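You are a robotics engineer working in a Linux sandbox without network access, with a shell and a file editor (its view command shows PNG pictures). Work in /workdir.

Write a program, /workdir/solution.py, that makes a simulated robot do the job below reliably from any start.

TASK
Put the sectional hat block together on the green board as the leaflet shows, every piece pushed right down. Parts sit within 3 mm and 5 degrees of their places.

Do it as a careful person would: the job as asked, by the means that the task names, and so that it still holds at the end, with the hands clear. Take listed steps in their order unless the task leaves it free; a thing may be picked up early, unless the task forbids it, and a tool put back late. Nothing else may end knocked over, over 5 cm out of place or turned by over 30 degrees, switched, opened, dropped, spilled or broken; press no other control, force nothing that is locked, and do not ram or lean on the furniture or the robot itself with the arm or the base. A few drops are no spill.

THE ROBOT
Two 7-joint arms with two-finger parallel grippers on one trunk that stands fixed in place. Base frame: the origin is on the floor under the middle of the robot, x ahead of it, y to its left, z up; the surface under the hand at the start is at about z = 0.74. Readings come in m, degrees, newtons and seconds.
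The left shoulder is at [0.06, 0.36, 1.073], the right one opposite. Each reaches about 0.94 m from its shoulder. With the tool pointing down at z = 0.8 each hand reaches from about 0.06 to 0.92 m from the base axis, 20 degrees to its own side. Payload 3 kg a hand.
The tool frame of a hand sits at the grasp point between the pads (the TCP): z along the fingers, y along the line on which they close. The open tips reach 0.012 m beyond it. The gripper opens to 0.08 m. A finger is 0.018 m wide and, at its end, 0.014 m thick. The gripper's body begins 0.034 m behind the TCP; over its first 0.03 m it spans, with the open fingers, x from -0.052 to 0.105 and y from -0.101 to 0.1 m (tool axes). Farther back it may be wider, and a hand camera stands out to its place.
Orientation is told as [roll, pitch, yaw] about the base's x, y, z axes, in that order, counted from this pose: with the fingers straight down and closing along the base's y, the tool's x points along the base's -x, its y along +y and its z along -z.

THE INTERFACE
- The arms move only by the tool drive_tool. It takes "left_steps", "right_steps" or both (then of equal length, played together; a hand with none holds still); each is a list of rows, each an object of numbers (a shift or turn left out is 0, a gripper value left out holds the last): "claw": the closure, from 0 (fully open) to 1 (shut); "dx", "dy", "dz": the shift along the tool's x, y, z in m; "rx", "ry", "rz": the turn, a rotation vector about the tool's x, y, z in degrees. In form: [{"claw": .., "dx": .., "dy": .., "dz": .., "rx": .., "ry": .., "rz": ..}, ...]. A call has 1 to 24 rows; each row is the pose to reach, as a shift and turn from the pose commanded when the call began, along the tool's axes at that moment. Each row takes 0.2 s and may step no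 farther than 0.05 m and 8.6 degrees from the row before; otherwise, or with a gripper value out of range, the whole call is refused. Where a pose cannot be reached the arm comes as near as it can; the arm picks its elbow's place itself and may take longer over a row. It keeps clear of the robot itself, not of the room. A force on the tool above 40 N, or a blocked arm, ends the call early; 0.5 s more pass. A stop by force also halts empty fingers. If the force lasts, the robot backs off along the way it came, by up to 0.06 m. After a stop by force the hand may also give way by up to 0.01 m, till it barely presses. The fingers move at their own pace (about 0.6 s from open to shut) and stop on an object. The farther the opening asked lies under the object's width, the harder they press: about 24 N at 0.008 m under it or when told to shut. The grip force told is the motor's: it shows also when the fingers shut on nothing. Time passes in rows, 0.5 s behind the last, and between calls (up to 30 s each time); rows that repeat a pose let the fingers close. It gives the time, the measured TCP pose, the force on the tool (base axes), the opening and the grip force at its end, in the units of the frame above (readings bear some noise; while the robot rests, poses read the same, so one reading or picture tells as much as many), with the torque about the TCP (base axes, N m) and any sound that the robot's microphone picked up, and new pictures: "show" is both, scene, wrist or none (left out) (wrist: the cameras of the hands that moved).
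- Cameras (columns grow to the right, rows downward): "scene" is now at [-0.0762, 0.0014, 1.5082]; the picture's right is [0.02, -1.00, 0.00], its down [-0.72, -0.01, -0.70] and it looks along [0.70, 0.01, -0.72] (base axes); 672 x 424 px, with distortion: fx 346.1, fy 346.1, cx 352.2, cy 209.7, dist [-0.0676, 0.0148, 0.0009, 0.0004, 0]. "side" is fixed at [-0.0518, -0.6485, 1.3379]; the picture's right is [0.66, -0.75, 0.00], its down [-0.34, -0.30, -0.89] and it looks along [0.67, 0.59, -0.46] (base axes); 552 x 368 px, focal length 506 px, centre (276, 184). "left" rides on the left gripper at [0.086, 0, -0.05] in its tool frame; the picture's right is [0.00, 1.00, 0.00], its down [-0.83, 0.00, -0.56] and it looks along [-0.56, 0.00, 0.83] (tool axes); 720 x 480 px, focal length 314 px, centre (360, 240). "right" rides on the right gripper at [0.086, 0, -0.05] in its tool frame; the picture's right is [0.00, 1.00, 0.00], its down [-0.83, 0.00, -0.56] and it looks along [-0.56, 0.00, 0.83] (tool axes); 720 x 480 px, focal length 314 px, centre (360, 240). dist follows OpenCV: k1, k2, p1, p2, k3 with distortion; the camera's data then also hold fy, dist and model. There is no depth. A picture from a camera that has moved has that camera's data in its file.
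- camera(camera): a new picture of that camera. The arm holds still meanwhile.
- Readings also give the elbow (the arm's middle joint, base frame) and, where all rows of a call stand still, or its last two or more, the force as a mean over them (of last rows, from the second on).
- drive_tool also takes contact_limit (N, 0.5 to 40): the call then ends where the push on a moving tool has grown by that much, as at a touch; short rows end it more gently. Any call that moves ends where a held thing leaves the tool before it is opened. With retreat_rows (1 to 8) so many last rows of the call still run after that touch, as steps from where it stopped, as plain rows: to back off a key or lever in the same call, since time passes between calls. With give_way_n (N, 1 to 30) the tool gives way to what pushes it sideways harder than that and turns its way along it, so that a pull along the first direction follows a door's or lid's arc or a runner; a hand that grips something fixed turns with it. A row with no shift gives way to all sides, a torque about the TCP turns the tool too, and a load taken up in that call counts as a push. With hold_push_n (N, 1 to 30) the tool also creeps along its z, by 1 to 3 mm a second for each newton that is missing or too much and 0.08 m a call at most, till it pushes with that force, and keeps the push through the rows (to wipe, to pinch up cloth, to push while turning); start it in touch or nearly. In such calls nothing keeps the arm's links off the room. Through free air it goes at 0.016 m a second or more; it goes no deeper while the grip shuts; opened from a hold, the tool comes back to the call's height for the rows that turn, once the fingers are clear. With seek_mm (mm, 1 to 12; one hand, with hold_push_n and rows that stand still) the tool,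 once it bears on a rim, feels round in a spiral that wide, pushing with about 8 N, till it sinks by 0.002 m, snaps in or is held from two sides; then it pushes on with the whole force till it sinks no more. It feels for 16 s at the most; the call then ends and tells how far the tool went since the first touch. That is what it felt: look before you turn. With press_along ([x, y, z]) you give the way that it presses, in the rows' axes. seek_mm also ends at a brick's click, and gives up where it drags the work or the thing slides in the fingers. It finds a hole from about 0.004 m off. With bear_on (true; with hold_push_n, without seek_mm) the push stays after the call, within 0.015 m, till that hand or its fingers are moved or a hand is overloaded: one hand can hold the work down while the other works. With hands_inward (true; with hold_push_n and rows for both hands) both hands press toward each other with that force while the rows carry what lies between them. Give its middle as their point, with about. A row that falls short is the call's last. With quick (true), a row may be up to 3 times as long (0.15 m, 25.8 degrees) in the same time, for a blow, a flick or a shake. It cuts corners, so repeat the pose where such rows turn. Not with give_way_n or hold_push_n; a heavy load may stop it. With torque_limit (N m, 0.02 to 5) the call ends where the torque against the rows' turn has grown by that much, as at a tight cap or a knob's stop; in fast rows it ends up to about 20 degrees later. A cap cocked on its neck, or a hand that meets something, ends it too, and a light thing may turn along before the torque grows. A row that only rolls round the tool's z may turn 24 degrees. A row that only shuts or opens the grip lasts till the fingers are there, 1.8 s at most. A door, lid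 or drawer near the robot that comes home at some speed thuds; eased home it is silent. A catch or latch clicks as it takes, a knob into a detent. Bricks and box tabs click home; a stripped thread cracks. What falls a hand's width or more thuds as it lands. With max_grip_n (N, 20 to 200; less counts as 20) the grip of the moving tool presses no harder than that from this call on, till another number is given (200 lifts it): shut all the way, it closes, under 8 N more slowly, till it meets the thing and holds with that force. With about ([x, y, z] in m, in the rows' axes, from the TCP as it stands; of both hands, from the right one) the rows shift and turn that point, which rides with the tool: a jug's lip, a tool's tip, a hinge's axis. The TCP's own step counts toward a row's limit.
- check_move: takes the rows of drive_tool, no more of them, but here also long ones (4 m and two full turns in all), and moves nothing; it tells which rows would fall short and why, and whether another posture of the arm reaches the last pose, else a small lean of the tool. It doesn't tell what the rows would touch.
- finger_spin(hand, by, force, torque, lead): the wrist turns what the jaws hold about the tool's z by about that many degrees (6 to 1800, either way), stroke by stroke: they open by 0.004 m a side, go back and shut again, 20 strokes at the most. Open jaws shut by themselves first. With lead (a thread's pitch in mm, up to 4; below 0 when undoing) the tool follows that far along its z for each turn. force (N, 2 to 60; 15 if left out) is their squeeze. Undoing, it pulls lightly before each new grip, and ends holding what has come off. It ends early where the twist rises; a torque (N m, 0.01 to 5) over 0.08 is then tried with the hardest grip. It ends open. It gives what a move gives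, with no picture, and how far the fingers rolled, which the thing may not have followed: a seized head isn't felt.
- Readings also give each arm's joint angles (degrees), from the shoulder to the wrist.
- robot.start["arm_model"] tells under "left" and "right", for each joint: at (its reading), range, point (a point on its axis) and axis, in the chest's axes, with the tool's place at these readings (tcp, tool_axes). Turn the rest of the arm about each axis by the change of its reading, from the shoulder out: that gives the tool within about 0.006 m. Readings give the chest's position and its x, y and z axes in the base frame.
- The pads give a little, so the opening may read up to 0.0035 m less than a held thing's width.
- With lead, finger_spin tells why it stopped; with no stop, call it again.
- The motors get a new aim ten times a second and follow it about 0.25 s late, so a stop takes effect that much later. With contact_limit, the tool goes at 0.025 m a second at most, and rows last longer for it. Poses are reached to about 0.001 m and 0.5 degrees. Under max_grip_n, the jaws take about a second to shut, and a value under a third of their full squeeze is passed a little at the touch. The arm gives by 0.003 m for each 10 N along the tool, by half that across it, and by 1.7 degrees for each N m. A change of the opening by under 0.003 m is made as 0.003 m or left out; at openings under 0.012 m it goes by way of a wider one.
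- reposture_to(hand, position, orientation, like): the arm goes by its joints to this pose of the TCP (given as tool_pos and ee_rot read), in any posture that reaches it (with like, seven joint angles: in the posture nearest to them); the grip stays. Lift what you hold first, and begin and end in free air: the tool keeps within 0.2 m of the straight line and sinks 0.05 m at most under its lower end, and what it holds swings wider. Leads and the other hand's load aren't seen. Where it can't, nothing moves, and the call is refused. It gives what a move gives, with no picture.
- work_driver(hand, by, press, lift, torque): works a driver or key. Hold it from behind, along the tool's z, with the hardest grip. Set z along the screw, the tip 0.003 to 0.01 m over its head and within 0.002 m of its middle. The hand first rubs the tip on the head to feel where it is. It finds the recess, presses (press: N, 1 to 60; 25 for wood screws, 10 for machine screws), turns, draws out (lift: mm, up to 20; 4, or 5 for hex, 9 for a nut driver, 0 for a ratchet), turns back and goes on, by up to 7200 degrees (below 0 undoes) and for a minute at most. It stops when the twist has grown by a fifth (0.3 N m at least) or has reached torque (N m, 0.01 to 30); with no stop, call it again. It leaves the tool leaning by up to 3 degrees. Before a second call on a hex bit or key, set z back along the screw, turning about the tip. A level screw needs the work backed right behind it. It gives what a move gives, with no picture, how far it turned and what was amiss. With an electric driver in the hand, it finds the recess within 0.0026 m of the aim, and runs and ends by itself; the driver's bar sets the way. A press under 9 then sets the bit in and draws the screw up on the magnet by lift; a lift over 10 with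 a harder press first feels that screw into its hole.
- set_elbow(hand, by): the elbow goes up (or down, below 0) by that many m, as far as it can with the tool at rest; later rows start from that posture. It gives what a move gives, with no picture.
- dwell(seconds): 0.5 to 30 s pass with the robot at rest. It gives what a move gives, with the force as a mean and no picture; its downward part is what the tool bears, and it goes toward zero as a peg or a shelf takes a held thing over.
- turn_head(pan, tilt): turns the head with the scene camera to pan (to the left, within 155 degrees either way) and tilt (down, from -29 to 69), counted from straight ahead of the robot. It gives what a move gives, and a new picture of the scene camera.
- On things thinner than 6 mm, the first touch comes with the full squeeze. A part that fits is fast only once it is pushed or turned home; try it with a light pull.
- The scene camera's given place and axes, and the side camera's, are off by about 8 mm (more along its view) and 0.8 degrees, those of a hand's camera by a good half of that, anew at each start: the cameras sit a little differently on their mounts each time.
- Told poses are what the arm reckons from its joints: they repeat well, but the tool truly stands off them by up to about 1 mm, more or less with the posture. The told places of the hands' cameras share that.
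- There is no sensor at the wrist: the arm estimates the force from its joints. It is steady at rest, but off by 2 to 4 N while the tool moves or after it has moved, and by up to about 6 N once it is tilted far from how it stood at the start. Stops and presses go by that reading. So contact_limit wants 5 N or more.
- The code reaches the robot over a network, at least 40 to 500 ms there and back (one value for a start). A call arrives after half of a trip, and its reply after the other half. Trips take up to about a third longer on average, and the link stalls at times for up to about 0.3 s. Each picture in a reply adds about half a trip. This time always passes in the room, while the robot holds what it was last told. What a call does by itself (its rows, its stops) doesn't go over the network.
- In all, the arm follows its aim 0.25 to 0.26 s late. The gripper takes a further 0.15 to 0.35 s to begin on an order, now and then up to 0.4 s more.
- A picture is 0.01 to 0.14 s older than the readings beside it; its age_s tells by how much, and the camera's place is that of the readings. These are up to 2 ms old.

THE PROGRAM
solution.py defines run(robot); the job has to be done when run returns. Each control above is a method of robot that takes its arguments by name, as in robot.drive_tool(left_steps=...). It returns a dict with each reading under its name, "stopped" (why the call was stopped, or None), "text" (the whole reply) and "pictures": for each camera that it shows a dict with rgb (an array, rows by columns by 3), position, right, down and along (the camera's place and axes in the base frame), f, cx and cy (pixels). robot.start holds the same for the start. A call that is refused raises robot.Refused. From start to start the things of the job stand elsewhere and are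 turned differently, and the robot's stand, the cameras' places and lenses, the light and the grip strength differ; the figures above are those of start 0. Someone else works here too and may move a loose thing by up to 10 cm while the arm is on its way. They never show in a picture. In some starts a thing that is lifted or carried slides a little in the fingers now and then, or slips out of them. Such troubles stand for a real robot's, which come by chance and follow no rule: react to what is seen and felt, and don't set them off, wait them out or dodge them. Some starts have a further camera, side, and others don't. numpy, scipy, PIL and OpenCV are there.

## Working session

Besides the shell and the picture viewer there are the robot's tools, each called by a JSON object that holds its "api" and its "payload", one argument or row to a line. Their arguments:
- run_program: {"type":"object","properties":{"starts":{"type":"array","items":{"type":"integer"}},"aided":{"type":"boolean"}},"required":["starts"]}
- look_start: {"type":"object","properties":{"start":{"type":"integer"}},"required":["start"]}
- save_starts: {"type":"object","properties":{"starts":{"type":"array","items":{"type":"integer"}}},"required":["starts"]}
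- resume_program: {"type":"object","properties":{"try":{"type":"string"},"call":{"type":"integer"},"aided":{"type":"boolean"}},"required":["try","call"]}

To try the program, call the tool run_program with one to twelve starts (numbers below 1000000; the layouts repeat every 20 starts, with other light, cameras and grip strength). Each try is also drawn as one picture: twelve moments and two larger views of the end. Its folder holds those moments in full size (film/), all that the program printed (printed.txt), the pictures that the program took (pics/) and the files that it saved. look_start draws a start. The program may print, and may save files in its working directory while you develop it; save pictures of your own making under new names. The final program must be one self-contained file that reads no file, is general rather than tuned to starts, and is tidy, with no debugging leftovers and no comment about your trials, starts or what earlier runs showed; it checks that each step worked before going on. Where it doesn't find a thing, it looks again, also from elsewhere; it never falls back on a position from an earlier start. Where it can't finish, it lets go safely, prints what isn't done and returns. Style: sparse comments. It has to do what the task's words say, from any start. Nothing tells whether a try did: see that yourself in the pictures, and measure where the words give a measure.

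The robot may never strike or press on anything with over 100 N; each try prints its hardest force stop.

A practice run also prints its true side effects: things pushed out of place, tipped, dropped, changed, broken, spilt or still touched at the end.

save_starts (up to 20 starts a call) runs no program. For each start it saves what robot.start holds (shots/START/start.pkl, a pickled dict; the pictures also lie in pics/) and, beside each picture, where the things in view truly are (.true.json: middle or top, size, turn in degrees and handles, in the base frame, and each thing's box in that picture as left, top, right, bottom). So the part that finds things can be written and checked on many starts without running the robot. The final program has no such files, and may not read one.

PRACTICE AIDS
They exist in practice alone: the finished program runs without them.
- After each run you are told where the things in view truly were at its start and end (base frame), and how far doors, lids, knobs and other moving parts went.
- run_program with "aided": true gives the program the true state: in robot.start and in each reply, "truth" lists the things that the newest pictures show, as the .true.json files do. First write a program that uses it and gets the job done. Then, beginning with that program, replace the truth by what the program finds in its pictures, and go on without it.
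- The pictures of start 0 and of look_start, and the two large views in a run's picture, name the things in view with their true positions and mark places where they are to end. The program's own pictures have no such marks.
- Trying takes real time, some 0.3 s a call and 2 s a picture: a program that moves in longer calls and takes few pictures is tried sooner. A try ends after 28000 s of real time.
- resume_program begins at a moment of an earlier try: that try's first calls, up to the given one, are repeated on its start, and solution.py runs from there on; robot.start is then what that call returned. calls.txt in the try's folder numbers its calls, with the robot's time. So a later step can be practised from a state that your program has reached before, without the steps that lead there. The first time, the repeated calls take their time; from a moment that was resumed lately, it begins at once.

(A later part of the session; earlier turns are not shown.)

```bash
cd /workdir && cat src/g_plan.py
```

```text
class Relief:
    """Heights of all that stands on the table, widened by a few millimetres."""
    CELL = 0.002
    GRID = plane_grid((0.0, -0.9), (1.2, 0.9), 0.0, CELL)

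    def __init__(self, board, pieces, slots):
        self.board = board
        self.heights = furniture_height(board, self.GRID).astype(np.float32)
        blocks = [(BOARD_CORNERS, board)]
        blocks += [(box_corners((x - 0.004, x + 0.004), (y - 0.004, y + 0.004), (0, z)), board) for x, y, z in PEGS]
        blocks += [(box_corners((-0.016, 0.016), (-0.046, 0.046), (-SLOT_FLOOR, 0.017)), slot) for slot in slots]
        for corners, pose in blocks:
            self.fill(self.heights, corners, [hull_planes(corners)], pose)
        for piece in pieces:
            self.fill(self.heights, piece.shape.corners, piece.shape.solids, piece.pose)
        disc = cv2.getStructuringElement(cv2.MORPH_ELLIPSE, (5, 5))
        self.heights = cv2.dilate(self.heights, disc)
        self.wider = cv2.dilate(self.heights, disc)

    def cells(self, points):
        index = ((points[..., :2] - self.GRID[0, 0, :2]) / self.CELL + 0.5).astype(int)
        return np.clip(index, 0, np.array(self.heights.shape) - 1)

    def add(self, corners, pose, margin):
        corners = corners + margin * np.sign(corners - corners.mean(0))
        for heights in (self.heights, self.wider):
            self.fill(heights, corners, [hull_planes(corners)], pose)

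    def fill(self, heights, corners, solids, pose):
        cells = self.cells(apply(pose, corners))
        window = tuple(slice(a, b + 1) for a, b in zip(cells.min(0), cells.max(0)))
        for planes in solids:
            bottom, top = chords(planes @ inverse(pose), self.GRID[window], UP)
            heights[window] = np.maximum(heights[window], np.where(top > bottom, top, 0))

    def gaps(self, points, wide=False):
        cells = self.cells(points)
        return points[..., 2] - (self.wider if wide else self.heights)[cells[..., 0], cells[..., 1]]

    def clearance(self, poses, points, wide=False):
        """How far each pose could sink before one of its points touches something."""
        return self.gaps(apply(poses, points), wide).min(-1)

    def fall_risk(self, poses, shape):
        """How bad it would be to lose a piece at each pose."""
        points = shape.skin[::5]
        height = apply(poses, points)[..., 2].min(-1) - TABLE_Z
        over_things = self.clearance(poses, points, True) < height - 0.003
        near_edge = np.clip(1.5 - edge_distance(self.board, poses[..., :3, 3]) / (0.05 + height), 0, 1)
        return 10 * height * (1 + 3 * over_things + 10 * near_edge)


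# An ending holds a cost for each grasp; its seat is None where the piece is only set down on the table.
Ending = namedtuple("Ending", "arm goal seat costs")
# With a skew the hand comes askew and the piece turns into it; air is the piece's pose for a handover.
Plan = namedtuple("Plan", "cost piece arm grasp skew ending air", defaults=[None] * 5)
Load = namedtuple("Load", "piece held width")
SKEW_ANGLES = [(0, 0, 0)] + [(sign * x, 0, sign * z) for x, z in ((0, 15), (10, 0), (20, 0), (0, 28)) for sign in (1, -1)]
SKEWS = [turn(*angles) for angles in SKEW_ANGLES]


def cheapest(plans):
    return min(plans, key=lambda plan: plan.cost)


def slip_way(goal, rock, early=0.012, deeper=0.0):
    """Poses in which a slip enters its gap edge first, rights itself against the inner pieces, and then
    dips into the brim with one end (rock: 1 or -1) before the other. The table is in mm and degrees."""
    # The columns are out, along, up, lean and rock.
    table = np.array([(3.7, 0, 81, 32, 0), (3.7, 0, 73.2, 32, 0), (-0.5, 0, 71.8, 32, 0), (-2, 0, 71, 17, 0),
                      (-1.8, 0, 68.5, 7, 0), (-1, 0, 64, 0, 0), (0, 0, 46, 0, 0), (0, -4, 30, 0, 7), (0, -4, 16, 0, 7),
                      (0, 5, 16, 0, 7), (0, 3, 15, 0, 0), (0, -0.5, 1000 * early, 0, 0)])
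    table[1:4, 2] -= deeper
    steps = [np.interp(np.linspace(0, 11, 34), range(12), column) for column in table.T]
    corner = shift(-0.003, 0.071 * rock)
    return [goal @ shift(out / 1000, rock * along / 1000, up / 1000) @ corner @ turn(-rock * dip, -lean) @ inverse(corner)
            for out, along, up, lean, dip in zip(*steps)]


def way_out(tools):
    """The steepest direction in which the open fingers slide off a piece."""
    closing = tools[..., :3, 1]
    return unit(UP - closing * closing[..., 2:])


def finger_room(skew):
    return 0.012 + 0.0007 * np.linalg.norm(SKEW_ANGLES[skew])


def pose_costs(arm, tools):
    tilt = tilt_of(tools @ TOOL_DOWN)
    return np.where(tilt < 64, (tilt / 25) ** 2 + arm.strain(tools), np.inf)


def pick_costs(arm, relief, shape, pose, skew=0):
    """What each grasp costs on a piece at the pose; the relief is without that piece."""
    pose = moved(pose, max(TABLE_Z - apply(pose, shape.corners)[:, 2].min(), 0) * UP)
    tools = pose @ shape.grasps @ SKEWS[skew]
    cost = shape.costs / 2 + pose_costs(arm, tools) + 0.6 * np.linalg.norm(SKEW_ANGLES[skew])
    if skew:
        cost[shape.widths + finger_room(skew) > 0.085] = np.inf
        usable = np.nonzero(cost < 40)[0]
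        cost[usable[hand_gap(apply(inverse(tools[usable]) @ pose, shape.skin[::2])) < 0]] = np.inf
    away = way_out(pose @ shape.grasps)
    checks = [(0, False, np.inf)] + [(back, False, np.inf) for back in (0.015, 0.04) if tilt_of(pose) > 3] + [(0, True, 1)]
    for back, wide, price in checks:
        usable = np.nonzero(cost < 40)[0]
        room = relief.clearance(moved(tools[usable], back * away[usable]), hand_points(shape.widths[usable] + finger_room(skew)), wide)
        cost[usable[room < 0.001]] += price
    return np.where(cost < 40, cost, np.inf)


def release_height(relief, tools, width):
    """How far above its place a piece has to be let go, for the hand to stay clear."""
    return np.maximum(0.001 - relief.clearance(tools, hand_points(width + 0.008)), 0)


def seat_costs(arm, relief, shape, goal):
    tools = goal @ shape.grasps
    cost = shape.costs / 2 + pose_costs(arm, tools)
    if shape is SLIP:
        cost += np.min([arm.strain(np.array(slip_way(goal, rock))[::3, None] @ shape.grasps).max(0) for rock in (-1, 1)], 0)
    usable = np.isfinite(cost)
    early = release_height(relief, tools[usable], shape.widths[usable])
    cost[usable] += np.where(early > shape.drop, np.inf, early / 0.005)
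    return cost


def free_spots(board, relief, shape):
    """Poses on the bare table in front of the board in which the piece has room around it."""
    reach = np.linalg.norm(shape.corners[:, :2], axis=1).max() + 0.02
    disc = plane_grid((-reach, -reach), (reach + 0.001, reach + 0.001), 0.001, 0.008).reshape(-1, 3)
    disc = disc[np.linalg.norm(disc[:, :2], axis=1) <= reach]
    spots = [shift(x, y, TABLE_Z) for x, y, _ in apply(board, box_corners(np.arange(-0.28, 0, 0.02), np.arange(-0.4, 0.41, 0.04), [0]))]
    spots = [spot for spot in spots if relief.clearance(spot, disc) > 0]
    wishes = apply(board, [(-0.22, y, 0) for y in (0, -0.15, 0.15)])
    return [min(spots, key=lambda spot: np.linalg.norm(spot[:3, 3] - wish)) @ turn(z=yaw)
            for wish in wishes if spots for yaw in range(0, 360, 30)]


def strokes(board, relief, piece):
    """Level shifts of a piece, first those that rub on nothing and end in the open in front of the board."""
    points = apply(piece.pose, piece.shape.skin[::3])
    around = np.array([apply(turn(z=heading), (1, 0, 0)) for heading in range(0, 360, 15)])

    def overlap(offsets):
        return np.clip(-relief.gaps(points + offsets[..., None, :]) - 0.002, 0, 0.05).mean((-1, -2))

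    shifts = np.vstack([length * around for length in (0.03, 0.06, 0.1)])
    rub = overlap(shifts[:, None] * np.linspace(0.2, 1, 5)[:, None])
    crowd = overlap(shifts[:, None] + np.vstack([0.02 * around[::3], 0.045 * around[::2]]))
    ends = piece.core() + shifts
    away = np.linalg.norm((ends - apply(board, (-0.22, 0, 0)))[:, :2], axis=1)
    return shifts[np.argsort(300 * rub + 50 * crowd + away + 10 * np.maximum(0.09 - edge_distance(board, ends), 0))]


def drag_spot(relief, piece, ahead):
    """Where the fingertips go to draw a piece ahead: just behind its middle, or behind its ridge if it leans."""
    skin = apply(piece.pose, piece.shape.skin) - piece.core()
    back = min(0.012, 0.2 * np.ptp(skin[:, 2]))
    if not piece.rests():
        in_line = skin[np.abs(skin @ np.cross(UP, ahead)) < 0.012]
        back = max(back, 0.014 - in_line[in_line[:, 2].argmax()] @ ahead)
    spot = piece.core() - back * ahead
    return spot - relief.gaps(spot + box_corners((-0.007, 0.007), (-0.007, 0.007), [0])).min() * UP


def hands_gap(first, first_width, second, second_width):
    """How far two hands on one piece keep apart, also while one of them comes or goes."""
    relative = inverse(first) @ second
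    first_width, second_width = first_width + 0.01, second_width + 0.01
    return np.minimum(hand_gap(apply(relative, hand_points(second_width)), first_width),
                      hand_gap(apply(inverse(relative), hand_points(first_width)), second_width))


class Planner:
    """Finds the cheapest next move for one loose piece: straight to a seat, by way of the table,
    or from hand to hand."""

    def __init__(self, arms, board, relief, piece):
        self.arms, self.board, self.relief, self.piece, self.shape = arms, board, relief, piece, piece.shape
        self.taking = {arm: np.array([pick_costs(arm, relief, self.shape, piece.pose, skew) for skew in range(len(SKEWS))])
                       for arm in arms}
        self.spots = None

    def plan(self, seat):
        goals = [(arm, seat_pose(arm.board, self.shape, seat + flip))
                 for arm in self.arms for flip in ((0, 180) if self.shape is WEDGE else (0,))]
        endings = [Ending(arm, goal, seat, seat_costs(arm, self.relief, self.shape, goal)) for arm, goal in goals]
        least = min(ending.costs.min() for ending in endings)
        plan = cheapest(map(self.with_one_hand, endings))
        if plan.cost > least + 6 and self.shape is not SLIP:
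            endings += self.table_endings(endings)
            plan = cheapest(map(self.with_one_hand, endings))
        if plan.cost > least + 30:
            plan = cheapest([plan, *(self.with_handover(arm, endings) for arm in self.arms)])
        return plan

    def table_endings(self, seatings):
        if self.spots is None:
            self.spots = [(spot, {arm: pick_costs(arm, self.relief, self.shape, spot) for arm in self.arms})
                          for spot in free_spots(self.board, self.relief, self.shape)]
        return [Ending(arm, spot, None, there[arm] + 5 + min((there[end.arm] + end.costs).min() for end in seatings))
                for spot, there in self.spots for arm in self.arms]

    def with_one_hand(self, ending):
        cost = self.taking[ending.arm] + ending.costs
        skew, grasp = np.unravel_index(cost.argmin(), cost.shape)
        return Plan(cost.min(), self.piece, ending.arm, grasp, skew, ending)

    def with_handover(self, giver, endings):
        grasps, widths = self.shape.grasps, self.shape.widths
        endings = [ending for ending in endings if ending.arm is not giver]
        onward = np.array([ending.costs for ending in endings])
        cost = self.taking[giver].min(0)[:, None] + onward.min(0) + self.shape.costs[:, None] / 2
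        between = np.degrees(np.arccos(np.clip(grasps[:, :3, 2] @ grasps[:, :3, 2].T, -1, 1)))
        cost[(between < 50) | (between > 125)] = np.inf
        pairs = np.argsort((cost + (between / 50) ** 2).ravel())[:min(np.isfinite(cost).sum(), 30000)]
        plans = [Plan(np.inf, self.piece)]
        for start in range(0, len(pairs), 500):
            first, second = np.unravel_index(pairs[start:start + 500], cost.shape)
            gaps = hands_gap(grasps[first], widths[first], grasps[second], widths[second])
            for a, b, gap in zip(first[gaps > 0.001], second[gaps > 0.001], gaps[gaps > 0.001]):
                ending = endings[onward[:, b].argmin()]
                extra, air = self.meeting(giver, a, ending.arm, b)
                extra += 15 + max(0.01 - gap, 0) / 0.002
                plans.append(Plan(cost[a, b] + extra, self.piece, giver, a, self.taking[giver][:, a].argmin(), ending, air))
            if sum(np.isfinite(plan.cost) for plan in plans) > 150:
                break
        return cheapest(plans)

    def meeting(self, giver, first, taker, second):
        """The piece's best pose in the air for two grasps, each hand coming from its own side, and its cost."""
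        tools = self.shape.grasps[[first, second]]
        up, left = -unit(tools[0, :3, 2] + tools[1, :3, 2]), giver.sign * unit(tools[1, :3, 2] - tools[0, :3, 2])
        frame = shift(*tools[:, :3, 3].mean(0))
        frame[:3, :3] = np.column_stack([np.cross(left, up), left, up])
        poses = MEETINGS @ inverse(frame)
        cost = MEETING_COSTS.copy()
        for arm, tool in zip((giver, taker), tools):
            cost += pose_costs(arm, poses @ tool)
        for k in np.argsort(cost)[:np.isfinite(cost).sum()]:
            if min(self.relief.clearance(poses[k] @ tools, hand_points(0.08)).min(),
                   self.relief.clearance(poses[k], self.shape.skin)) > 0.02:
                return cost[k], poses[k]
        return np.inf, None


MEETING_GRID = box_corners((0.42, 0.48), (0.87, 0.92), range(-45, 46, 15))
MEETINGS = np.array([flat_pose(x, 0, z, yaw) for x, z, yaw in MEETING_GRID])
MEETING_COSTS = (((MEETING_GRID - [0.42, 0.87, 0]) / [0.1, 0.05, 25]) ** 2).sum(1)
```

```bash
cd /workdir && sed -n 1,300p src/h_job.py
```

```text
class Bench:
    """What is known of the board and the pieces, and the looking that it takes."""

    def __init__(self, robot):
        self.robot = robot
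        self.arms = [Arm(robot, "left"), Arm(robot, "right")]
        self.board = None
        self.pieces = []
        self.slots = []
        self.searches = 0

    def relief(self, without=None):
        return Relief(self.board, [p for p in self.pieces if p is not without], self.slots)

    def solids(self, without=None):
        return [solid for p in self.pieces if p is not without for solid in p.solids()]

    def seated(self):
        return [p for p in self.pieces if p.seat is not None]

    def loose(self, shape):
        return [p for p in self.pieces if p.shape is shape and p.seat is None]

    def open_seats(self, shape):
        return [seat for seat in shape.seats if all(p.shape is not shape or p.seat != seat for p in self.pieces)]

    def missing(self):
        """The kinds of the pieces whose places are not known, the most distinct first."""
        return [shape for shape in (END, LONG_BRIM, SHORT_BRIM, SIDE, SLIP, WEDGE)
                for _ in shape.seats[sum(p.shape is shape for p in self.pieces):]]

    def nearest_arm(self, place):
        return min(self.arms, key=lambda arm: np.linalg.norm(arm.shoulder[:2] - place))

    def use(self, arm):
        """Clears the way for one arm."""
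        for other in self.arms:
            if other is not arm or other.is_twisted():
                other.park(self.relief(other.load and other.load.piece))

    def look_around(self, arm, target, distance, wishes):
        self.use(arm)
        relief, views = self.relief(), []
        for yaw, pitch in wishes:
            pose = arm.viewpoint(relief, target, distance, yaw * arm.sign, pitch)
            if pose is not None:
                arm.travel(relief, pose, 0.08)
                views.append(arm.look())
        return views

    def find_board(self):
        """Finds the board with the head camera, measures it with each hand's camera and surveys the pieces."""
        for arm in self.arms:
            arm.move(moved(arm.pose, max(1.04 - arm.pose[2, 3], 0) * UP))
            arm.move(arm.rest)
        for pan, tilt in ((0, 46), (15, 55), (-15, 38), (0, 62)):
            view = View(self.robot.turn_head(pan=pan, tilt=tilt)["pictures"]["scene"])
            score, self.board = search_board(view, (0.35, -0.4), (0.9, 0.4))
            log("scene", round(score, 2), fmt(self.board))
            with suppress(Trouble):
                for arm in self.arms:
                    if arm.board is None and score > 0.3:
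                        self.measure_board(arm)
                        self.survey(arm)
            if all(arm.board is not None for arm in self.arms):
                self.board = self.arms[-1].board
                return
        raise Trouble("the board is nowhere to be seen")

    def measure_board(self, arm):
        views = self.look_around(arm, self.board[:3, 3], 0.3, [(0, 0)])
        score, board = search_board(views[0], self.board[:2, 3] - 0.08, self.board[:2, 3] + 0.08) if views else (0, None)
        if score < 0.25:
            raise Trouble(f"the {arm.side} hand does not see the board")
        self.board = board
        views += self.look_around(arm, board[:3, 3], 0.25, [(0, -15), (-75, 10), (-150, 12)])
        mount, board, share = calibrate(views, board)
        log(arm.side, mm(untwist(mount)), fmt(board), round(score, 2), round(share, 2))
        if share < 0.45:
            raise Trouble(f"the {arm.side} hand's pictures of the board do not agree")
        self.board, arm.board, arm.mount, arm.balance = board, board, mount, table_tint(views, board)

    def survey(self, arm):
        views = []
        for aside, wishes in ((0.28, [(-150, 15), (-75, 15), (0, 15)]), (0.44, [(45, 5), (-30, 20), (-105, 15)])):
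            views += self.look_around(arm, self.board[:3, 3] + [-0.05, aside * arm.sign, 0.03], 0.32, wishes)
        self.detect(views, self.board[:2, 3] + [-0.05, 0.36 * arm.sign], 0.3, False, 0.45)

    def scan(self, place):
        """Searches the surroundings of a place, and takes a closer look at what is unclear."""
        wishes = [(45, 10), (-30, 25), (-100, 25), (-165, 20), (-60, -20)]
        views = self.look_around(self.nearest_arm(place), np.r_[place, TABLE_Z + 0.03], 0.28, wishes)
        for hint in self.detect(views, place, 0.2, True, 0.65 - 0.12 * self.searches):
            if self.missing():
                wishes = [(70, 5), (10, 10), (-50, 10), (-110, 10), (-170, 5), (0, -25)]
                self.detect(self.look_around(self.nearest_arm(hint[:2]), hint, 0.21, wishes), hint[:2], 0.13, True, 0.42)

    def search(self, place):
        """Scans a place, then more and more of the table until all pieces are found."""
        self.scan(place)
        grid = apply(self.board, box_corners((-0.2, 0), (-0.42, -0.21, 0, 0.21, 0.42), [0]))[:, :2]
        for spot in sorted(grid, key=lambda spot: np.linalg.norm(spot - place)):
            if self.missing():
                self.scan(spot)
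        self.searches += bool(self.missing())

    def detect(self, views, middle, reach, tumbled, enough):
        """Forgets loose pieces that have left their places and finds the missing ones; returns the places
        of finds that have too little support."""
        if len(views) < 3:
            return []
        hints = []
        for piece in [p for p in self.pieces if p.seat is None and np.abs(p.core()[:2] - middle).max() < reach]:
            if sum(view.contains(view.project(piece.core()), 40) for view in views) >= 3:
                if fit_piece(piece.shape, piece.pose, views, NUDGED, (0.003, 0.002), self.solids(piece))[1] < 0.35:
                    log("  forget", piece.shape.name, fmt(piece.pose))
                    self.pieces.remove(piece)
        hull = Hull(views, self.board, middle - reach, middle + reach)
        for piece in self.pieces:
            hull.erase(piece)
        for shape in self.missing():
            seats = [seat_pose(self.board, shape, seat) for seat in self.open_seats(shape)]
            seats = [seat for seat in seats if np.abs(seat[:2, 3] - middle).max() < reach]
            solids = [*self.solids(), (hull_planes(BOARD_CORNERS), self.board)]
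            pose, support = locate(shape, hull, views, solids, self.relief() if tumbled else None, seats)
            if support > enough:
                self.pieces.append(Piece(shape, pose))
                hull.erase(self.pieces[-1])
                self.found(self.pieces[-1], support, views)
            elif support > 0.33:
                hints.append(apply(pose, shape.core))
                log("  hint", shape.name, fmt(pose), round(support, 2))
        slots = [p.pose for p in self.loose(SLIP) if p.stands()]
        self.slots = slots if len(slots) >= len(self.slots) else self.slots
        return hints


class Job(Bench):
    def __init__(self, robot):
        super().__init__(robot)
        self.piece = None
        self.last_seen = None
        self.presses, self.drags = Counter(), Counter()

    def plan(self, shape):
        """The next move for a kind of piece; one that has fallen comes first."""
        loose, seats, plans = self.loose(shape), self.open_seats(shape), {}
        for piece in loose:
            planner = Planner(self.arms, self.board, self.relief(piece), piece)
            plans.update({(piece, seat): planner.plan(seat) for seat in seats})
        pairings = [[plans[pair] for pair in zip(loose, order)] for order in permutations(seats)]
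        pairing = min(pairings, key=lambda pairing: sum(min(plan.cost, 200) for plan in pairing))
        return min(pairing, key=lambda plan: (plan.piece.stands(), plan.cost))

    def pick(self, plan):
        arm, piece, shape = plan.arm, plan.piece, plan.piece.shape
        grasp = shape.grasps[plan.grasp]
        tool, away = grasp @ SKEWS[plan.skew], way_out(piece.pose @ grasp)
        self.use(arm)
        relief, backs = self.relief(), np.arange(0.01, 0.15, 0.004)
        room = relief.clearance(moved(piece.pose @ tool, np.outer(backs, away))[:, None], hand_points(np.array([0, 0.03, 0.06, 0.08])))
        back = backs[np.argmax(np.minimum(room.min(1), 0.009))]
        arm.travel(relief, moved(piece.pose @ tool, (back + 0.08) * away), 0.08)
        views, pose = [], piece.pose
        for extra in (0.08, 0.005):
            arm.go(moved(pose @ tool, (back + extra) * away))
            views.append(arm.look())
            pose = self.refit(piece, views)
        piece.pose = pose
        self.take(arm, piece, plan.grasp, plan.skew, back * away)

    def refit(self, piece, views, hands=()):
        """The pose of a piece that is about to be taken."""
        others, frame = [*self.solids(piece), *hands], shift(*piece.core())
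        spread = FLAT if piece.rests() else NUDGED
        pose, _ = fit_piece(piece.shape, piece.pose, views, spread, (0.005, 0.003, 0.0015, 0.001), others, frame)
        _, support = fit_piece(piece.shape, pose, views[-1:], spread, (0.002, 0.001), others, frame)
        log("  pre", mm(untwist(inverse(piece.pose) @ pose)), round(support, 2))
        if support < 0.27:
            raise Trouble(f"the {piece.shape.name} is no longer in its place")
        return pose

    def take(self, arm, piece, grasp, skew, offset):
        """Slides the fingers over the piece from the offset and closes them."""
        shape, width = piece.shape, piece.shape.widths[grasp]
        tool = piece.pose @ shape.grasps[grasp] @ SKEWS[skew]
        arm.go(moved(tool, offset), opening=width + finger_room(skew))
        arm.grip(width + finger_room(skew))
        arm.go(tool, 0.005, contact_limit=12)
        arm.grip(0)
        if not max(width - 0.005, 0.003) < arm.opening < width + 0.003:
            arm.avoided.append(tool)
            raise Trouble(f"the fingers did not close on the {shape.name}")
        view = arm.look()
        pose, _ = fit_piece(shape, view.tool @ SKEWS[skew] @ inverse(view.tool) @ piece.pose, [view],
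                            (0.0007, 0.003, 0.0007, 0.7, 0.5, 3), (0.003, 0.002, 0.001, 0.001), self.solids(piece), view.tool)
        log("  shut", mm(untwist(inverse(piece.pose) @ pose)), round(_, 2), arm.opening)
        arm.load = Load(piece, inverse(view.tool) @ pose, arm.opening)

    def side_views(self, arm):
        """A picture of what one hand holds, taken by the other hand and told in the first one's frame."""
        other, (piece, held, _) = self.arms[arm is self.arms[0]], arm.load
        relief = self.relief(piece)
        parts = [box_corners(*box) for box in HAND_BOXES] + finger_corners(arm.opening)
        for corners in parts:
            relief.add(corners, arm.pose, 0.02)
        pose = other.viewpoint(relief, apply(arm.pose @ held, piece.shape.core), 0.34, -90 * other.sign, -25)
        if pose is None:
            return []
        other.travel(relief, pose, 0.08)
        view = other.look()
        other.park(relief)
        view.pose = arm.board @ inverse(other.board) @ view.pose
        view.solids += [(hull_planes(corners), arm.pose) for corners in parts]
        return [view]

    def refit_load(self, arm, side_views=()):
        """Looks how the piece sits in the fingers now, for it may have slid or swung between the pads."""
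        piece, held, width = arm.load
        view = arm.look()
        views, others = [view, *side_views], self.solids(piece)

        def refined(pose):
            return fit_piece(piece.shape, pose, views, (0.004, 0.0005, 0.004, 1, 4, 1), (0.005, 0.003, 0.002, 0.001), others, view.tool)

        pose, support = fit_piece(piece.shape, view.tool @ held, views, (0.0007, 0.0004, 0.0007, 0.7, 1.5, 0.7),
                                  (0.002, 0.001, 0.001), others, view.tool)
        other, better = pose, support
        for angles in ((0,), (-8, 8), (-16, 16), (-24, 24)):
            fits = [refined(view.tool @ shift(x, 0, z) @ turn(y=angle) @ held)
                    for x, z, angle in product((-0.008, 0, 0.008), (0, 0.008, 0.016, 0.024), angles)]
            best, score = refined(max(fits, key=lambda found: found[1])[0])
            if score > better + 0.002 * angles[-1]:
                other, better = best, score
            if better > 0.6:
                break
        log("  held", mm(untwist(inverse(view.tool) @ pose @ inverse(held))), round(support, 2),
            mm(untwist(inverse(view.tool) @ other @ inverse(held))), round(better, 2), "SLID" * int(better > max(support + 0.08, min(1.7 * support, 0.5))))
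        slid = better > max(support + 0.08, min(1.7 * support, 0.5))
        arm.load = Load(piece, inverse(view.tool) @ (other if slid else pose), width)
        self.check_held(arm, view)
        return view

    def hand_over(self, plan):
        giver, taker, piece, shape = plan.arm, plan.ending.arm, plan.piece, plan.piece.shape
        relief = self.relief(piece)
        giver.travel(relief, plan.air @ inverse(giver.load.held))
        view = self.refit_load(giver)
        piece.pose = view.tool @ giver.load.held
        tools = piece.pose @ shape.grasps
        gaps = hands_gap(view.tool, giver.load.width, tools, shape.widths)
        cost = plan.ending.costs + pose_costs(taker, tools) + np.maximum(0.01 - gaps, 0) / 0.002
        cost[(gaps < -0.001) | (tools[:, 1, 2] * taker.sign > 0)] = np.inf
        if np.isinf(cost.min()):
            raise Trouble(f"the {shape.name} cannot be handed over")
        grasp = cost.argmin()
        away = -tools[grasp, :3, 2]
        log("  hand over", round(cost.min(), 1), "gap %.1f" % (gaps[grasp] * 1e3), taker.angles(tools[grasp]).round())
        taker.travel(relief, moved(tools[grasp], 0.1 * away), 0.08)
        try:
            taker.go(moved(tools[grasp], 0.06 * away), 0.015)
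            piece.pose = self.refit(piece, [taker.look()], view.solids)
            self.take(taker, piece, grasp, 0, 0.05 * away)
            giver.load = None
        finally:
            free = giver if taker.load else taker
            free.grip(free.opening + 0.012)
            free.go(free.aim @ shift(z=-0.1), 0.01)
            free.park(relief)
        self.refit_load(taker)
        self.use(taker)

    def line_up(self, ending, hover):
        """Brings the piece to the hovering pose by sight; returns its goal as the last picture shows it."""
        arm, goal = ending.arm, ending.goal
        for _ in range(3):
            edge_on = ending.seat is not None and arm.load.piece.shape is SLIP
            view = self.refit_load(arm, self.side_views(arm) if edge_on else ())
            if ending.seat is not None:
                board, support = fit_board(arm.board, [view], (0.001, 0.001, 0.0003, 0.05, 0.05, 0.3), (0.003, 0.002, 0.001),
                                           self.seated(), Piece(arm.load.piece.shape, view.tool @ arm.load.held).solids())
                log("  board", mm(untwist(inverse(arm.board) @ board)), round(support, 2))
                goal = board @ inverse(arm.board) @ ending.goal if support > 0.3 else ending.goal
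            tool = hover @ goal @ inverse(arm.load.held)
            aligned = arm.is_at(tool, 0.003, 2.5)
            arm.go(tool)
            if aligned:
                break
        return goal

    def lower(self, ending, relief, goal, hover, attempt):
        """Lowers the piece into its place; tells whether it went down."""
        arm, shape, grip = ending.arm, ending.arm.load.piece.shape, inverse(ending.arm.load.held)
        early = release_height(relief, goal @ grip, arm.load.width)
        if shape is SLIP and ending.seat is not None:
            ways = sorted((slip_way(goal, rock, early, 0.5 * attempt) for rock in (-1, 1)), key=lambda way: arm.strain(way @ grip).sum())
            way = ways[attempt % 2 if np.isfinite(arm.strain(ways[1] @ grip).sum()) else 0]
            arm.go(way[0] @ grip, 0.01)
```

```bash
cd /workdir && sed -n 300,545p src/h_job.py; cat build.sh dbg.py aid.py inject.py g.sh mkres.py
```

```text
            arm.go(way[0] @ grip, 0.01)
        else:
            start, level = hover[:3, 3], shape.entry[1]
            stops = [start] + [(*start[:2], level), (0, 0, level)] * int(start[:2].any()) + [(0, 0, early or -0.001)]
            way = moved(goal, polyline(stops, 24))

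        def is_down():
            height = (arm.pose @ arm.load.held)[2, 3] - goal[2, 3]
            log("  down early %.1f" % (early * 1e3), mm(untwist(inverse(goal) @ arm.pose @ arm.load.held)), st(arm))
            return height < min(early + 0.004, shape.drop + 0.003)

        arm.drive([pose @ grip for pose in way], contact_limit=15)
        if ending.seat is None:
            return True
        if attempt and shape is not SLIP and not is_down():
            arm.drive([arm.aim] * 2, hold_push_n=10, seek_mm=2 + 2 * attempt, press_along=(-arm.aim[2, :3]).tolist())
        return is_down()

    def deliver(self, ending):
        arm, goal = ending.arm, ending.goal
        piece, shape = arm.load.piece, arm.load.piece.shape
        relief = self.relief(piece)
        above = max(-relief.clearance(goal, shape.skin), release_height(relief, goal @ inverse(arm.load.held), arm.load.width))
        if ending.seat is not None and shape in (WEDGE, SLIP):
            above = max(above, CROWN_HEIGHT)
        hover = shift(*goal[:2, 0] * shape.entry[0] * (ending.seat is not None), above + 0.018)
        arm.travel(relief, hover @ goal @ inverse(arm.load.held))
        for attempt in range(4):
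            goal = self.line_up(ending, hover)
            if self.lower(ending, relief, goal, hover, attempt):
                break
            arm.rise(hover[2, 3] + goal[2, 3] - (arm.pose @ arm.load.held)[2, 3])
        else:
            raise Trouble(f"the {shape.name} did not go down")
        width, arm.load = arm.load.width, None
        arm.grip(width + ({WEDGE: 0.0012, SLIP: 0.003}.get(shape, 0.008) if ending.seat is not None else 0.008))
        piece.pose = ending.goal
        arm.rise(max(0.024 + apply(goal, shape.corners)[:, 2].max() - arm.pose[2, 3], 0.01))

    def set_down(self, arm):
        """Puts what the hand holds on the free table, upright if it can."""
        piece, held, width = arm.load
        relief, shape = self.relief(piece), piece.shape
        under_hand = shift(z=-apply(stance() @ held, shape.corners)[:, 2].min()) @ stance() @ held
        goals = np.array([spot @ pose for pose in (np.eye(4), under_hand) for spot in free_spots(self.board, relief, shape)])
        if len(goals):
            tools = goals @ inverse(held)
            cost = pose_costs(arm, tools) + tilt_of(goals) + 1000 * release_height(relief, tools, width)
            if np.isfinite(cost.min()):
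                return self.deliver(Ending(arm, goals[cost.argmin()], None, None))
        raise Trouble(f"there is no room for the {shape.name}")

    def let_go(self, arm):
        """Lowers what the hand holds onto whatever is under it."""
        piece, held, width = arm.load
        height = apply(arm.pose @ held, piece.shape.corners)[:, 2].min() - TABLE_Z
        arm.move(moved(arm.pose, -height * UP), 0.005, contact_limit=10)
        piece.pose, arm.load = arm.pose @ held, None
        arm.grip(width + 0.01)
        arm.rise(0.08)

    def press(self, arm, piece, seat):
        """Pushes the piece down with the closed fingertips; tells how far it still stands proud."""
        shape = piece.shape
        x = {LONG_BRIM: 0.0945, SHORT_BRIM: 0.1085, END: 0.052, SIDE: 0.044}.get(shape, shape.radius)
        relief = self.relief()
        cost, tool = arm.fingertips(relief, apply(arm.board @ turn(z=seat), [(x, 0, shape.height)]))
        if np.isinf(cost):
            raise Trouble(f"the {shape.name} is out of reach")
        arm.travel(relief, shift(z=0.026) @ tool)
        arm.grip(0)
        arm.move(shift(z=-0.003) @ tool, 0.004, contact_limit=15)
        proud = arm.pose[2, 3] - tool[2, 3]
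        log("  press", round(proud * 1e3, 1), st(arm))
        if proud > 0.002:
            arm.drive([arm.aim] * 15, hold_push_n=25)
            proud = arm.pose[2, 3] - tool[2, 3]
            log("  push", round(proud * 1e3, 1), st(arm))
        arm.rise(0.025)
        return proud

    def drag(self, piece):
        """Slides a piece that no hand can take toward the open table, with the closed fingertips on top of it."""
        relief = self.relief()
        self.drags[piece.shape] += 1
        for stroke in strokes(self.board, self.relief(piece), piece)[2 * (self.drags[piece.shape] - 1):24]:
            spot = drag_spot(relief, piece, unit(stroke))
            way = [spot + share * stroke - [0, 0, 0.015 * share * (not piece.rests())] for share in np.linspace(0, 1, 6)]
            cost, tool, arm = min(((*arm.fingertips(relief, way), arm) for arm in self.arms), key=lambda touch: touch[0])
            if cost < 20:
                break
        else:
            raise Trouble(f"no hand can get at the {piece.shape.name}")
        log("== drag", piece.shape.name, arm.side, stroke.round(3), round(cost, 1), "from", fmt(piece.pose))
        self.use(arm)
        arm.stroke(relief, tool, stroke, 10 if piece.rests() else 6, piece.rests())
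        piece.pose = moved(piece.pose, stroke)

    def centre_wedge(self):
        """Strokes the wedge's top toward the middle until it leaves a gap for a slip on both sides."""
        arm, wedge = self.nearest_arm(self.board[:2, 3]), next(p for p in self.pieces if p.shape is WEDGE)
        relief, goal = self.relief(), seat_pose(arm.board, WEDGE, wedge.seat)
        gain, before = 2.0, 0.0
        for _ in range(5):
            views = self.look_around(arm, apply(goal, (0, 0, WEDGE.height)), 0.17, [(0, 10)])
            pose, support = self.fit_in_seat(wedge, goal, views)
            aside = (inverse(goal) @ pose)[1, 3]
            log("  wedge aside %.1f" % (aside * 1e3), round(support, 2))
            if abs(aside) < 0.0025 or support < 0.2:
                return
            gain, before = gain * (0.5 if aside * before < 0 else 1.5), aside
            start = aside + 0.008 * np.sign(aside)
            way = apply(goal, [(0, y, WEDGE.height) for y in (start, start - np.clip(gain * aside, -0.02, 0.02))])
            cost, tool = arm.fingertips(relief, way)
            if np.isfinite(cost):
                arm.stroke(relief, tool, way[1] - way[0], 5)

    def fit_in_seat(self, piece, goal, views):
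        fits = [fit_piece(piece.shape, goal @ shift(y=aside), views, SEATED, (0.003, 0.002, 0.0015), self.solids(piece))
                for aside in ((0, -0.005, 0.005) if piece.shape is WEDGE else (0,))]
        return max(fits, key=lambda found: found[1])

    def finish(self, arm, piece, seat, seen=False):
        """Presses the piece home and checks it by touch and by sight."""
        self.use(arm)
        self.presses[piece.shape, seat] += 1
        proud, goal = self.press(arm, piece, seat), seat_pose(arm.board, piece.shape, seat)
        views = self.look_around(arm, apply(goal, piece.shape.core), 0.2, [(arm.angles(arm.pose)[0] * arm.sign, 10)])
        pose, support = self.fit_in_seat(piece, goal, views)
        log("  inspect", mm(untwist(inverse(goal) @ pose)), round(support, 2))
        self.check_seated(Piece(piece.shape, goal), views)
        if abs(proud) > 0.0025 or not (seen or support > 0.3 and fits_seat(piece.shape, goal, pose)):
            raise Trouble(f"the {piece.shape.name} is not down in its place")
        piece.pose, piece.seat = goal, seat
        del self.presses[piece.shape, seat]

    def verify(self):
        """Looks the block over from several sides; a piece that is not in its seat counts as missing again."""
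        arm = self.nearest_arm(self.board[:2, 3])
        views = self.look_around(arm, arm.board[:3, 3] + 0.04 * UP, 0.24, [(30, 10), (-45, 20), (-120, 20)])
        for piece in self.seated() if views else ():
            goal = seat_pose(arm.board, piece.shape, piece.seat)
            pose, support = self.fit_in_seat(piece, goal, views)
            log("  verify", piece.shape.name, piece.seat, mm(untwist(inverse(goal) @ pose)), round(support, 2))
            if support < 0.25 or not fits_seat(piece.shape, goal, pose):
                self.pieces.remove(piece)
                self.last_seen = goal[:2, 3]

    def advance(self, shape):
        """Makes one move toward seating a kind of piece."""
        if not self.loose(shape):
            raise Trouble(f"a {shape.name} is nowhere to be seen")
        for piece, seat in product(self.loose(shape), self.open_seats(shape)):
            goal = seat_pose(self.board, shape, seat)
            if fits_seat(shape, goal, piece.pose, shape.drop + 0.005) and self.presses[shape, seat] < 2:
                self.piece = piece
                return self.finish(self.nearest_arm(goal[:2, 3]), piece, seat, fits_seat(shape, goal, piece.pose))
        if shape is SLIP:
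            self.centre_wedge()
        plan = self.plan(shape)
        self.piece = plan.piece
        if np.isinf(plan.cost):
            self.drag(plan.piece)
            return self.recover()
        self.describe(plan)
        self.pick(plan)
        if plan.air is not None:
            self.hand_over(plan)
        self.deliver(plan.ending)
        if plan.ending.seat is not None:
            self.finish(plan.ending.arm, plan.piece, plan.ending.seat)

    def free_hands(self):
        for arm in self.arms:
            if not arm.load and arm.pose[2, 3] < TABLE_Z + 0.12:
                if arm.opening > 0.003:
                    arm.grip(arm.opening + 0.01)
                away = way_out(arm.pose)
                arm.go(moved(arm.aim, (TABLE_Z + 0.13 - arm.pose[2, 3]) * away / away[2]), 0.015)
        for arm in self.arms:
            if arm.load:
                with suppress(Trouble):
                    self.set_down(arm)
            if arm.load:
                self.let_go(arm)

    def recover(self, in_doubt=False):
        """Frees the hands, and looks anew for the piece that was in work and for any other that is missing."""
        self.free_hands()
        if in_doubt:
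            self.verify()
        if self.piece:
            self.pieces.remove(self.piece)
            self.last_seen, self.piece = self.piece.core()[:2], None
        self.search(self.last_seen)

    def undone(self):
        return [shape for shape in LEAFLET_ORDER for _ in self.open_seats(shape)]

    def build(self):
        """Works through the leaflet, taking up each trouble as it comes, until the block has passed its check."""
        self.find_board()
        self.last_seen = self.board[:2, 3] + [-0.05, 0.4 if {LONG_BRIM, SHORT_BRIM} & set(self.missing()) else -0.4]
        troubles, unsure = Counter(), bool(self.missing())
        while self.undone():
            shape = self.undone()[0]
            try:
                if unsure:
                    self.recover(troubles[shape] % 8 > 5)
                self.advance(self.undone()[0])
                self.piece, unsure = None, False
                if not self.undone():
                    self.verify()
                    if self.undone():
                        raise Trouble(f"a {self.undone()[0].name} is not in its place")
            except Exception as trouble:
                troubles[shape] += 1 if isinstance(trouble, Mishap) else 2
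                unsure = True
                log("TROUBLE", trouble, "" if isinstance(trouble, Trouble) else traceback.format_exc())
                if troubles[shape] > 24 or self.searches > 2:
                    raise
                print(f"Looking again: {trouble}.")

    def leave(self):
        """Puts down what is still held and clears the hands away."""
        with suppress(Trouble, self.robot.Refused):
            self.free_hands()
        for arm in self.arms if self.board is not None else ():
            with suppress(Trouble, self.robot.Refused):
                arm.park(self.relief())


def run(robot):
    job = Job(robot)
    try:
        job.build()
    except Exception as trouble:
        print(f"Stopped: {trouble}.")
    job.leave()
    if job.undone():
        print("Not in place: " + ", ".join(shape.name for shape in job.undone()) + ".")
    else:
        print("The hat block is together.")
#!/bin/bash
# ./build.sh extra...  -> solution.py
cat src/*.py dbg.py "$@" > solution.py && python -c "import ast;ast.parse(open('solution.py').read())"


import pickle, time, traceback
OFF={'long brim piece':90,'short brim piece':0,'crown end piece':0,'crown side piece':90,'crown wedge':90,'sizing slip':0}
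SH={s.name:s for s in LEAFLET_ORDER}
def truth_pose(t): return flat_pose(t['centre'][0],t['centre'][1],t['foot_top_z'][0],t['yaw']+OFF[t['name']])
def fmt(p):
    u=untwist(inverse(flat_pose(*p[:3,3],yaw_of(p)))@p)
    return '(%.1f %.1f %.1f) yaw %.1f tilt %.1f %.1f'%(*(p[:3,3]*1000),yaw_of(p),u[3],u[4])
def mm(u): return np.round(np.array(u)*[1e3,1e3,1e3,1,1,1],1).tolist()
SHOTS=[];CALLS=[0];JL=open('joints.txt','w')
LOG=open('log.txt','w')
def log(*a): print('[%d]'%CALLS[0],*a,file=LOG,flush=True)
class Proxy:
    def __init__(s,robot): s.r=robot;s.start=robot.start;s.Refused=robot.Refused;s.last=None
    def __getattr__(s,name):
        def f(**kw):
            CALLS[0]+=1;s.last=getattr(s.r,name)(**kw)
            for side in ('left','right'):
                if side+'_steps' in kw or kw.get('hand')==side:
                    JL.write('%d %s %s %s %s %s el %s\n'%(CALLS[0],name[:5],side[0],[round(x*1e3) for x in s.last[side+'_tool_pos']],[round(x) for x in s.last[side+'_ee_rot']],[round(x) for x in s.last[side+'_joint angles']],[round(x*1e3) for x in s.last[side+'_elbow']]));JL.flush()
                    for l in s.last['text'].split('\n'):
                        if l.startswith(side+' hand'): log('   short:',l[:200])
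            if s.last['stopped']: log('   stop:',s.last['stopped'][:150])
            snd=[l for l in s.last['text'].split('\n') if not l.startswith(('left','right','chest','head','time','stop','taken'))]
            if snd: log('   text:',str(snd)[:300])
            return s.last
        return f
def st(arm):
    r=arm.reply
    return 'F %s open %.1f t %.0f'%(r[arm.side+'_force'],arm.opening*1000,r['time_s'])
_look=Arm.look
def look(arm):
    import sys
    v=_look(arm);v.truth=arm.robot.last.get('truth');f=sys._getframe(1)
    tag=f.f_code.co_name
    if tag=='look_around': tag=f.f_back.f_code.co_name
    SHOTS.append(dict(call=CALLS[0],tag=tag,side=arm.side,mount=arm.mount,balance=arm.balance,tool=v.tool,opening=arm.opening,truth=v.truth,board=arm.board,
       load=arm.load and (arm.load.piece.shape.name,arm.load.held),pieces=[(p.shape.name,p.pose,p.seat) for p in JOB[0].pieces]))
    return v
Arm.look=look
JOB=[]
def describe(self,plan):
    G=plan.piece.shape.grasps[plan.grasp];e=plan.ending
    log('==',plan.piece.shape.name,'seat',e.seat,plan.arm.side,'cost %.1f'%plan.cost,'G',(G[:3,3]*1e3).round().astype(int).tolist(),'ax',np.abs(G[:3,1]).argmax(),'tool',plan.arm.angles(plan.piece.pose@G).round().astype(int).tolist(),'skew',plan.skew,'AIR '+fmt(plan.air) if plan.air is not None else '','from',fmt(plan.piece.pose))
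Job.describe=describe
_go=Arm.go
def go(arm,goal,*a,**k):
    try: _go(arm,goal,*a,**k)
    except Trouble:
        log('   go failed: at',(arm.pose[:3,3]*1e3).round().tolist(),arm.angles(arm.pose).round().tolist(),'goal',(goal[:3,3]*1e3).round().tolist(),arm.angles(goal).round().tolist(),'strain',arm.strain(arm.pose).round(1),arm.strain(goal).round(1),arm.reply[arm.side+'_joint angles']);raise
Arm.go=go
def near_truth(views,shape,pose,d=.03):
    T=[t for v in views for t in (v.truth or []) if t['name']==shape.name]
    T=[t for t in T if np.linalg.norm(np.array(t['centre'])-apply(pose,[0,0,shape.height/2]))<d]
    return min(T,key=lambda t:np.linalg.norm(np.array(t['centre'])-apply(pose,[0,0,shape.height/2]))) if T else None
def terr(t,shape,pose):
    if t is None: return 'none'
    return 'd %s yaw %.1f tilt %s/%.1f'%(((apply(pose,[0,0,shape.height/2])-t['centre'])*1e3).round(1).tolist(),wrap(yaw_of(pose)-t['yaw']-OFF[shape.name],180 if shape is WEDGE else 360),t['tilt'],tilt_of(pose))
def found(self,piece,support,views): log('  found',piece.shape.name,fmt(piece.pose),round(support,2),terr(near_truth(views,piece.shape,piece.pose),piece.shape,piece.pose))
def check_held(self,arm,view):
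    p=view.tool@arm.load.held;sh=arm.load.piece.shape
    if view.truth: log('    truth',terr(near_truth([view],sh,p),sh,p))
def check_seated(self,piece,views):
    if views and views[0].truth: log('    seated truth',terr(near_truth(views,piece.shape,piece.pose),piece.shape,piece.pose))
Bench.found,Job.check_held,Job.check_seated=found,check_held,check_seated
_run=run
_init=Job.__init__
def init(self,robot): _init(self,robot);JOB.append(self)
Job.__init__=init
def run(robot):
    t=time.process_time()
    try: _run(Proxy(robot))
    finally:
        pickle.dump(SHOTS,open('shots.pkl','wb'));log('cpu',time.process_time()-t,'seated',len(JOB[0].seated()))
RNG=[None];DONE=Counter()
_travel=Arm.travel
def travel(arm,relief,goal,opening=None):
    if arm.load:
        sh=arm.load.piece.shape
        if RNG[0] is None: RNG[0]=np.random.default_rng(int(abs(JOB[0].board[0,3])*1e7)+SEED)
        if DONE[sh]<1 and RNG[0].random()<CHANCE[sh.name]:
            DONE[sh]+=1
            stops=arm.route(relief,goal,None);arm.rise(stops[0,2]-arm.pose[2,3])
            poses=np.array(poses_along([arm.coordinates(arm.aim),*stops[1:],arm.coordinates(goal)],.02))
            h=np.clip((poses@arm.load.held)[:,2,3]-TABLE_Z-.014,.0005,1);k=max(RNG[0].choice(len(h),p=h/h.sum())-2,1)
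            arm.drive(poses[:max(k-3,1)]);load,arm.load=arm.load,None
            back=inverse(arm.aim);idx=list(range(max(k-3,1),k+4))
            rows=[dict(zip(("dx","dy","dz","rx","ry","rz"),untwist(back@poses[min(i,len(poses)-1)]).tolist()),claw=1.0 if i<k else 1-(load.width+.008)/.08) for i in idx]
            arm.read(arm.robot.drive_tool(**{arm.side+'_steps':rows}));log('INJECT',sh.name,fmt(poses[min(k+2,len(poses)-1)]@load.held))
            arm.rise(.04);arm.grip(0);arm.grip(0);arm.load=load;arm.check_load();return
    return _travel(arm,relief,goal,opening)
Arm.travel=travel
SEED=1
CHANCE={'long brim piece':.4,'short brim piece':.4,'crown end piece':.5,'crown side piece':.5,'crown wedge':.7,'sizing slip':.5}
#!/bin/bash
# g.sh RUN [start] : condensed logs
for d in runs/$(printf %03d $1)_start${2:-*}; do echo "=== $d"; awk '/TROUBLE|INJECT|== drag/{t=1} /TROUBLE|INJECT|SLID|failed|forget|cpu|push|== drag|touch -?[0-9]|hand over|AIR|seat None/{print;next} /found/{if(t)print}' $d/log.txt | grep -v -E "go failed|text:" | sed -e 's/ piece//; s/out of the fingers//; s/crown //' | cut -c1-${W:-170}; grep -A12 Traceback $d/printed.txt 2>/dev/null | tail -8; done
# mkres.py RUN START CALL : solution.py that restores the state of the first picture after CALL (hands must be empty)
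exec(open('t_p2.py').read().split("if __name__")[0])
import os
run,st,call=int(sys.argv[1]),sys.argv[2],int(sys.argv[3])
S=shots(R(run,st));s=[s for s in S if s['call']>call][0]
A={}
for side in ('left','right'):
    q=[q for q in S if q['side']==side and q['board'] is not None][-1];v=load_view(0,q)
    A[side]=dict(mount=q['mount'].tolist(),board=q['board'].tolist(),balance=np.array(q['balance']).tolist(),camera=(inverse(q['tool'])@v.told).tolist())
slots=[b.tolist() for a,b,c in [q for q in S if len(q['pieces'])==11][0]['pieces'] if a==SLIP.name]
open('res.py','w').write(f'''
RES={dict(arms=A,slots=slots,pieces=[(a,b.tolist(),c) for a,b,c in s['pieces']])!r}
_ai=Arm.__init__
def ai(self,robot,side):
    robot.start['pictures']=dict(robot.start.get('pictures') or {{}});robot.start['pictures'][side]=dict(rgb=np.zeros((2,2,3)),right=[1,0,0],down=[0,1,0],along=[0,0,1],position=[0,0,0],f=1,cx=1,cy=1)
    _ai(self,robot,side)
    for k,v in RES['arms'][side].items(): setattr(self,k,np.array(v))
Arm.__init__=ai
def fb(self):
    self.board=self.arms[1].board;self.slots=[np.array(p) for p in RES['slots']]
    self.pieces=[Piece(SH[a],np.array(b),c) for a,b,c in RES['pieces']]
    CALLS[0]={call}
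    if self.missing(): self.free_hands();self.scan(np.array({[float(x) for x in sys.argv[4:6]]} or self.board[:2,3]))
Bench.find_board=fb
''')
os.system('./build.sh aid.py res.py')
print([(a,fmt(b),c) for a,b,c in s['pieces'] if c is None])
```

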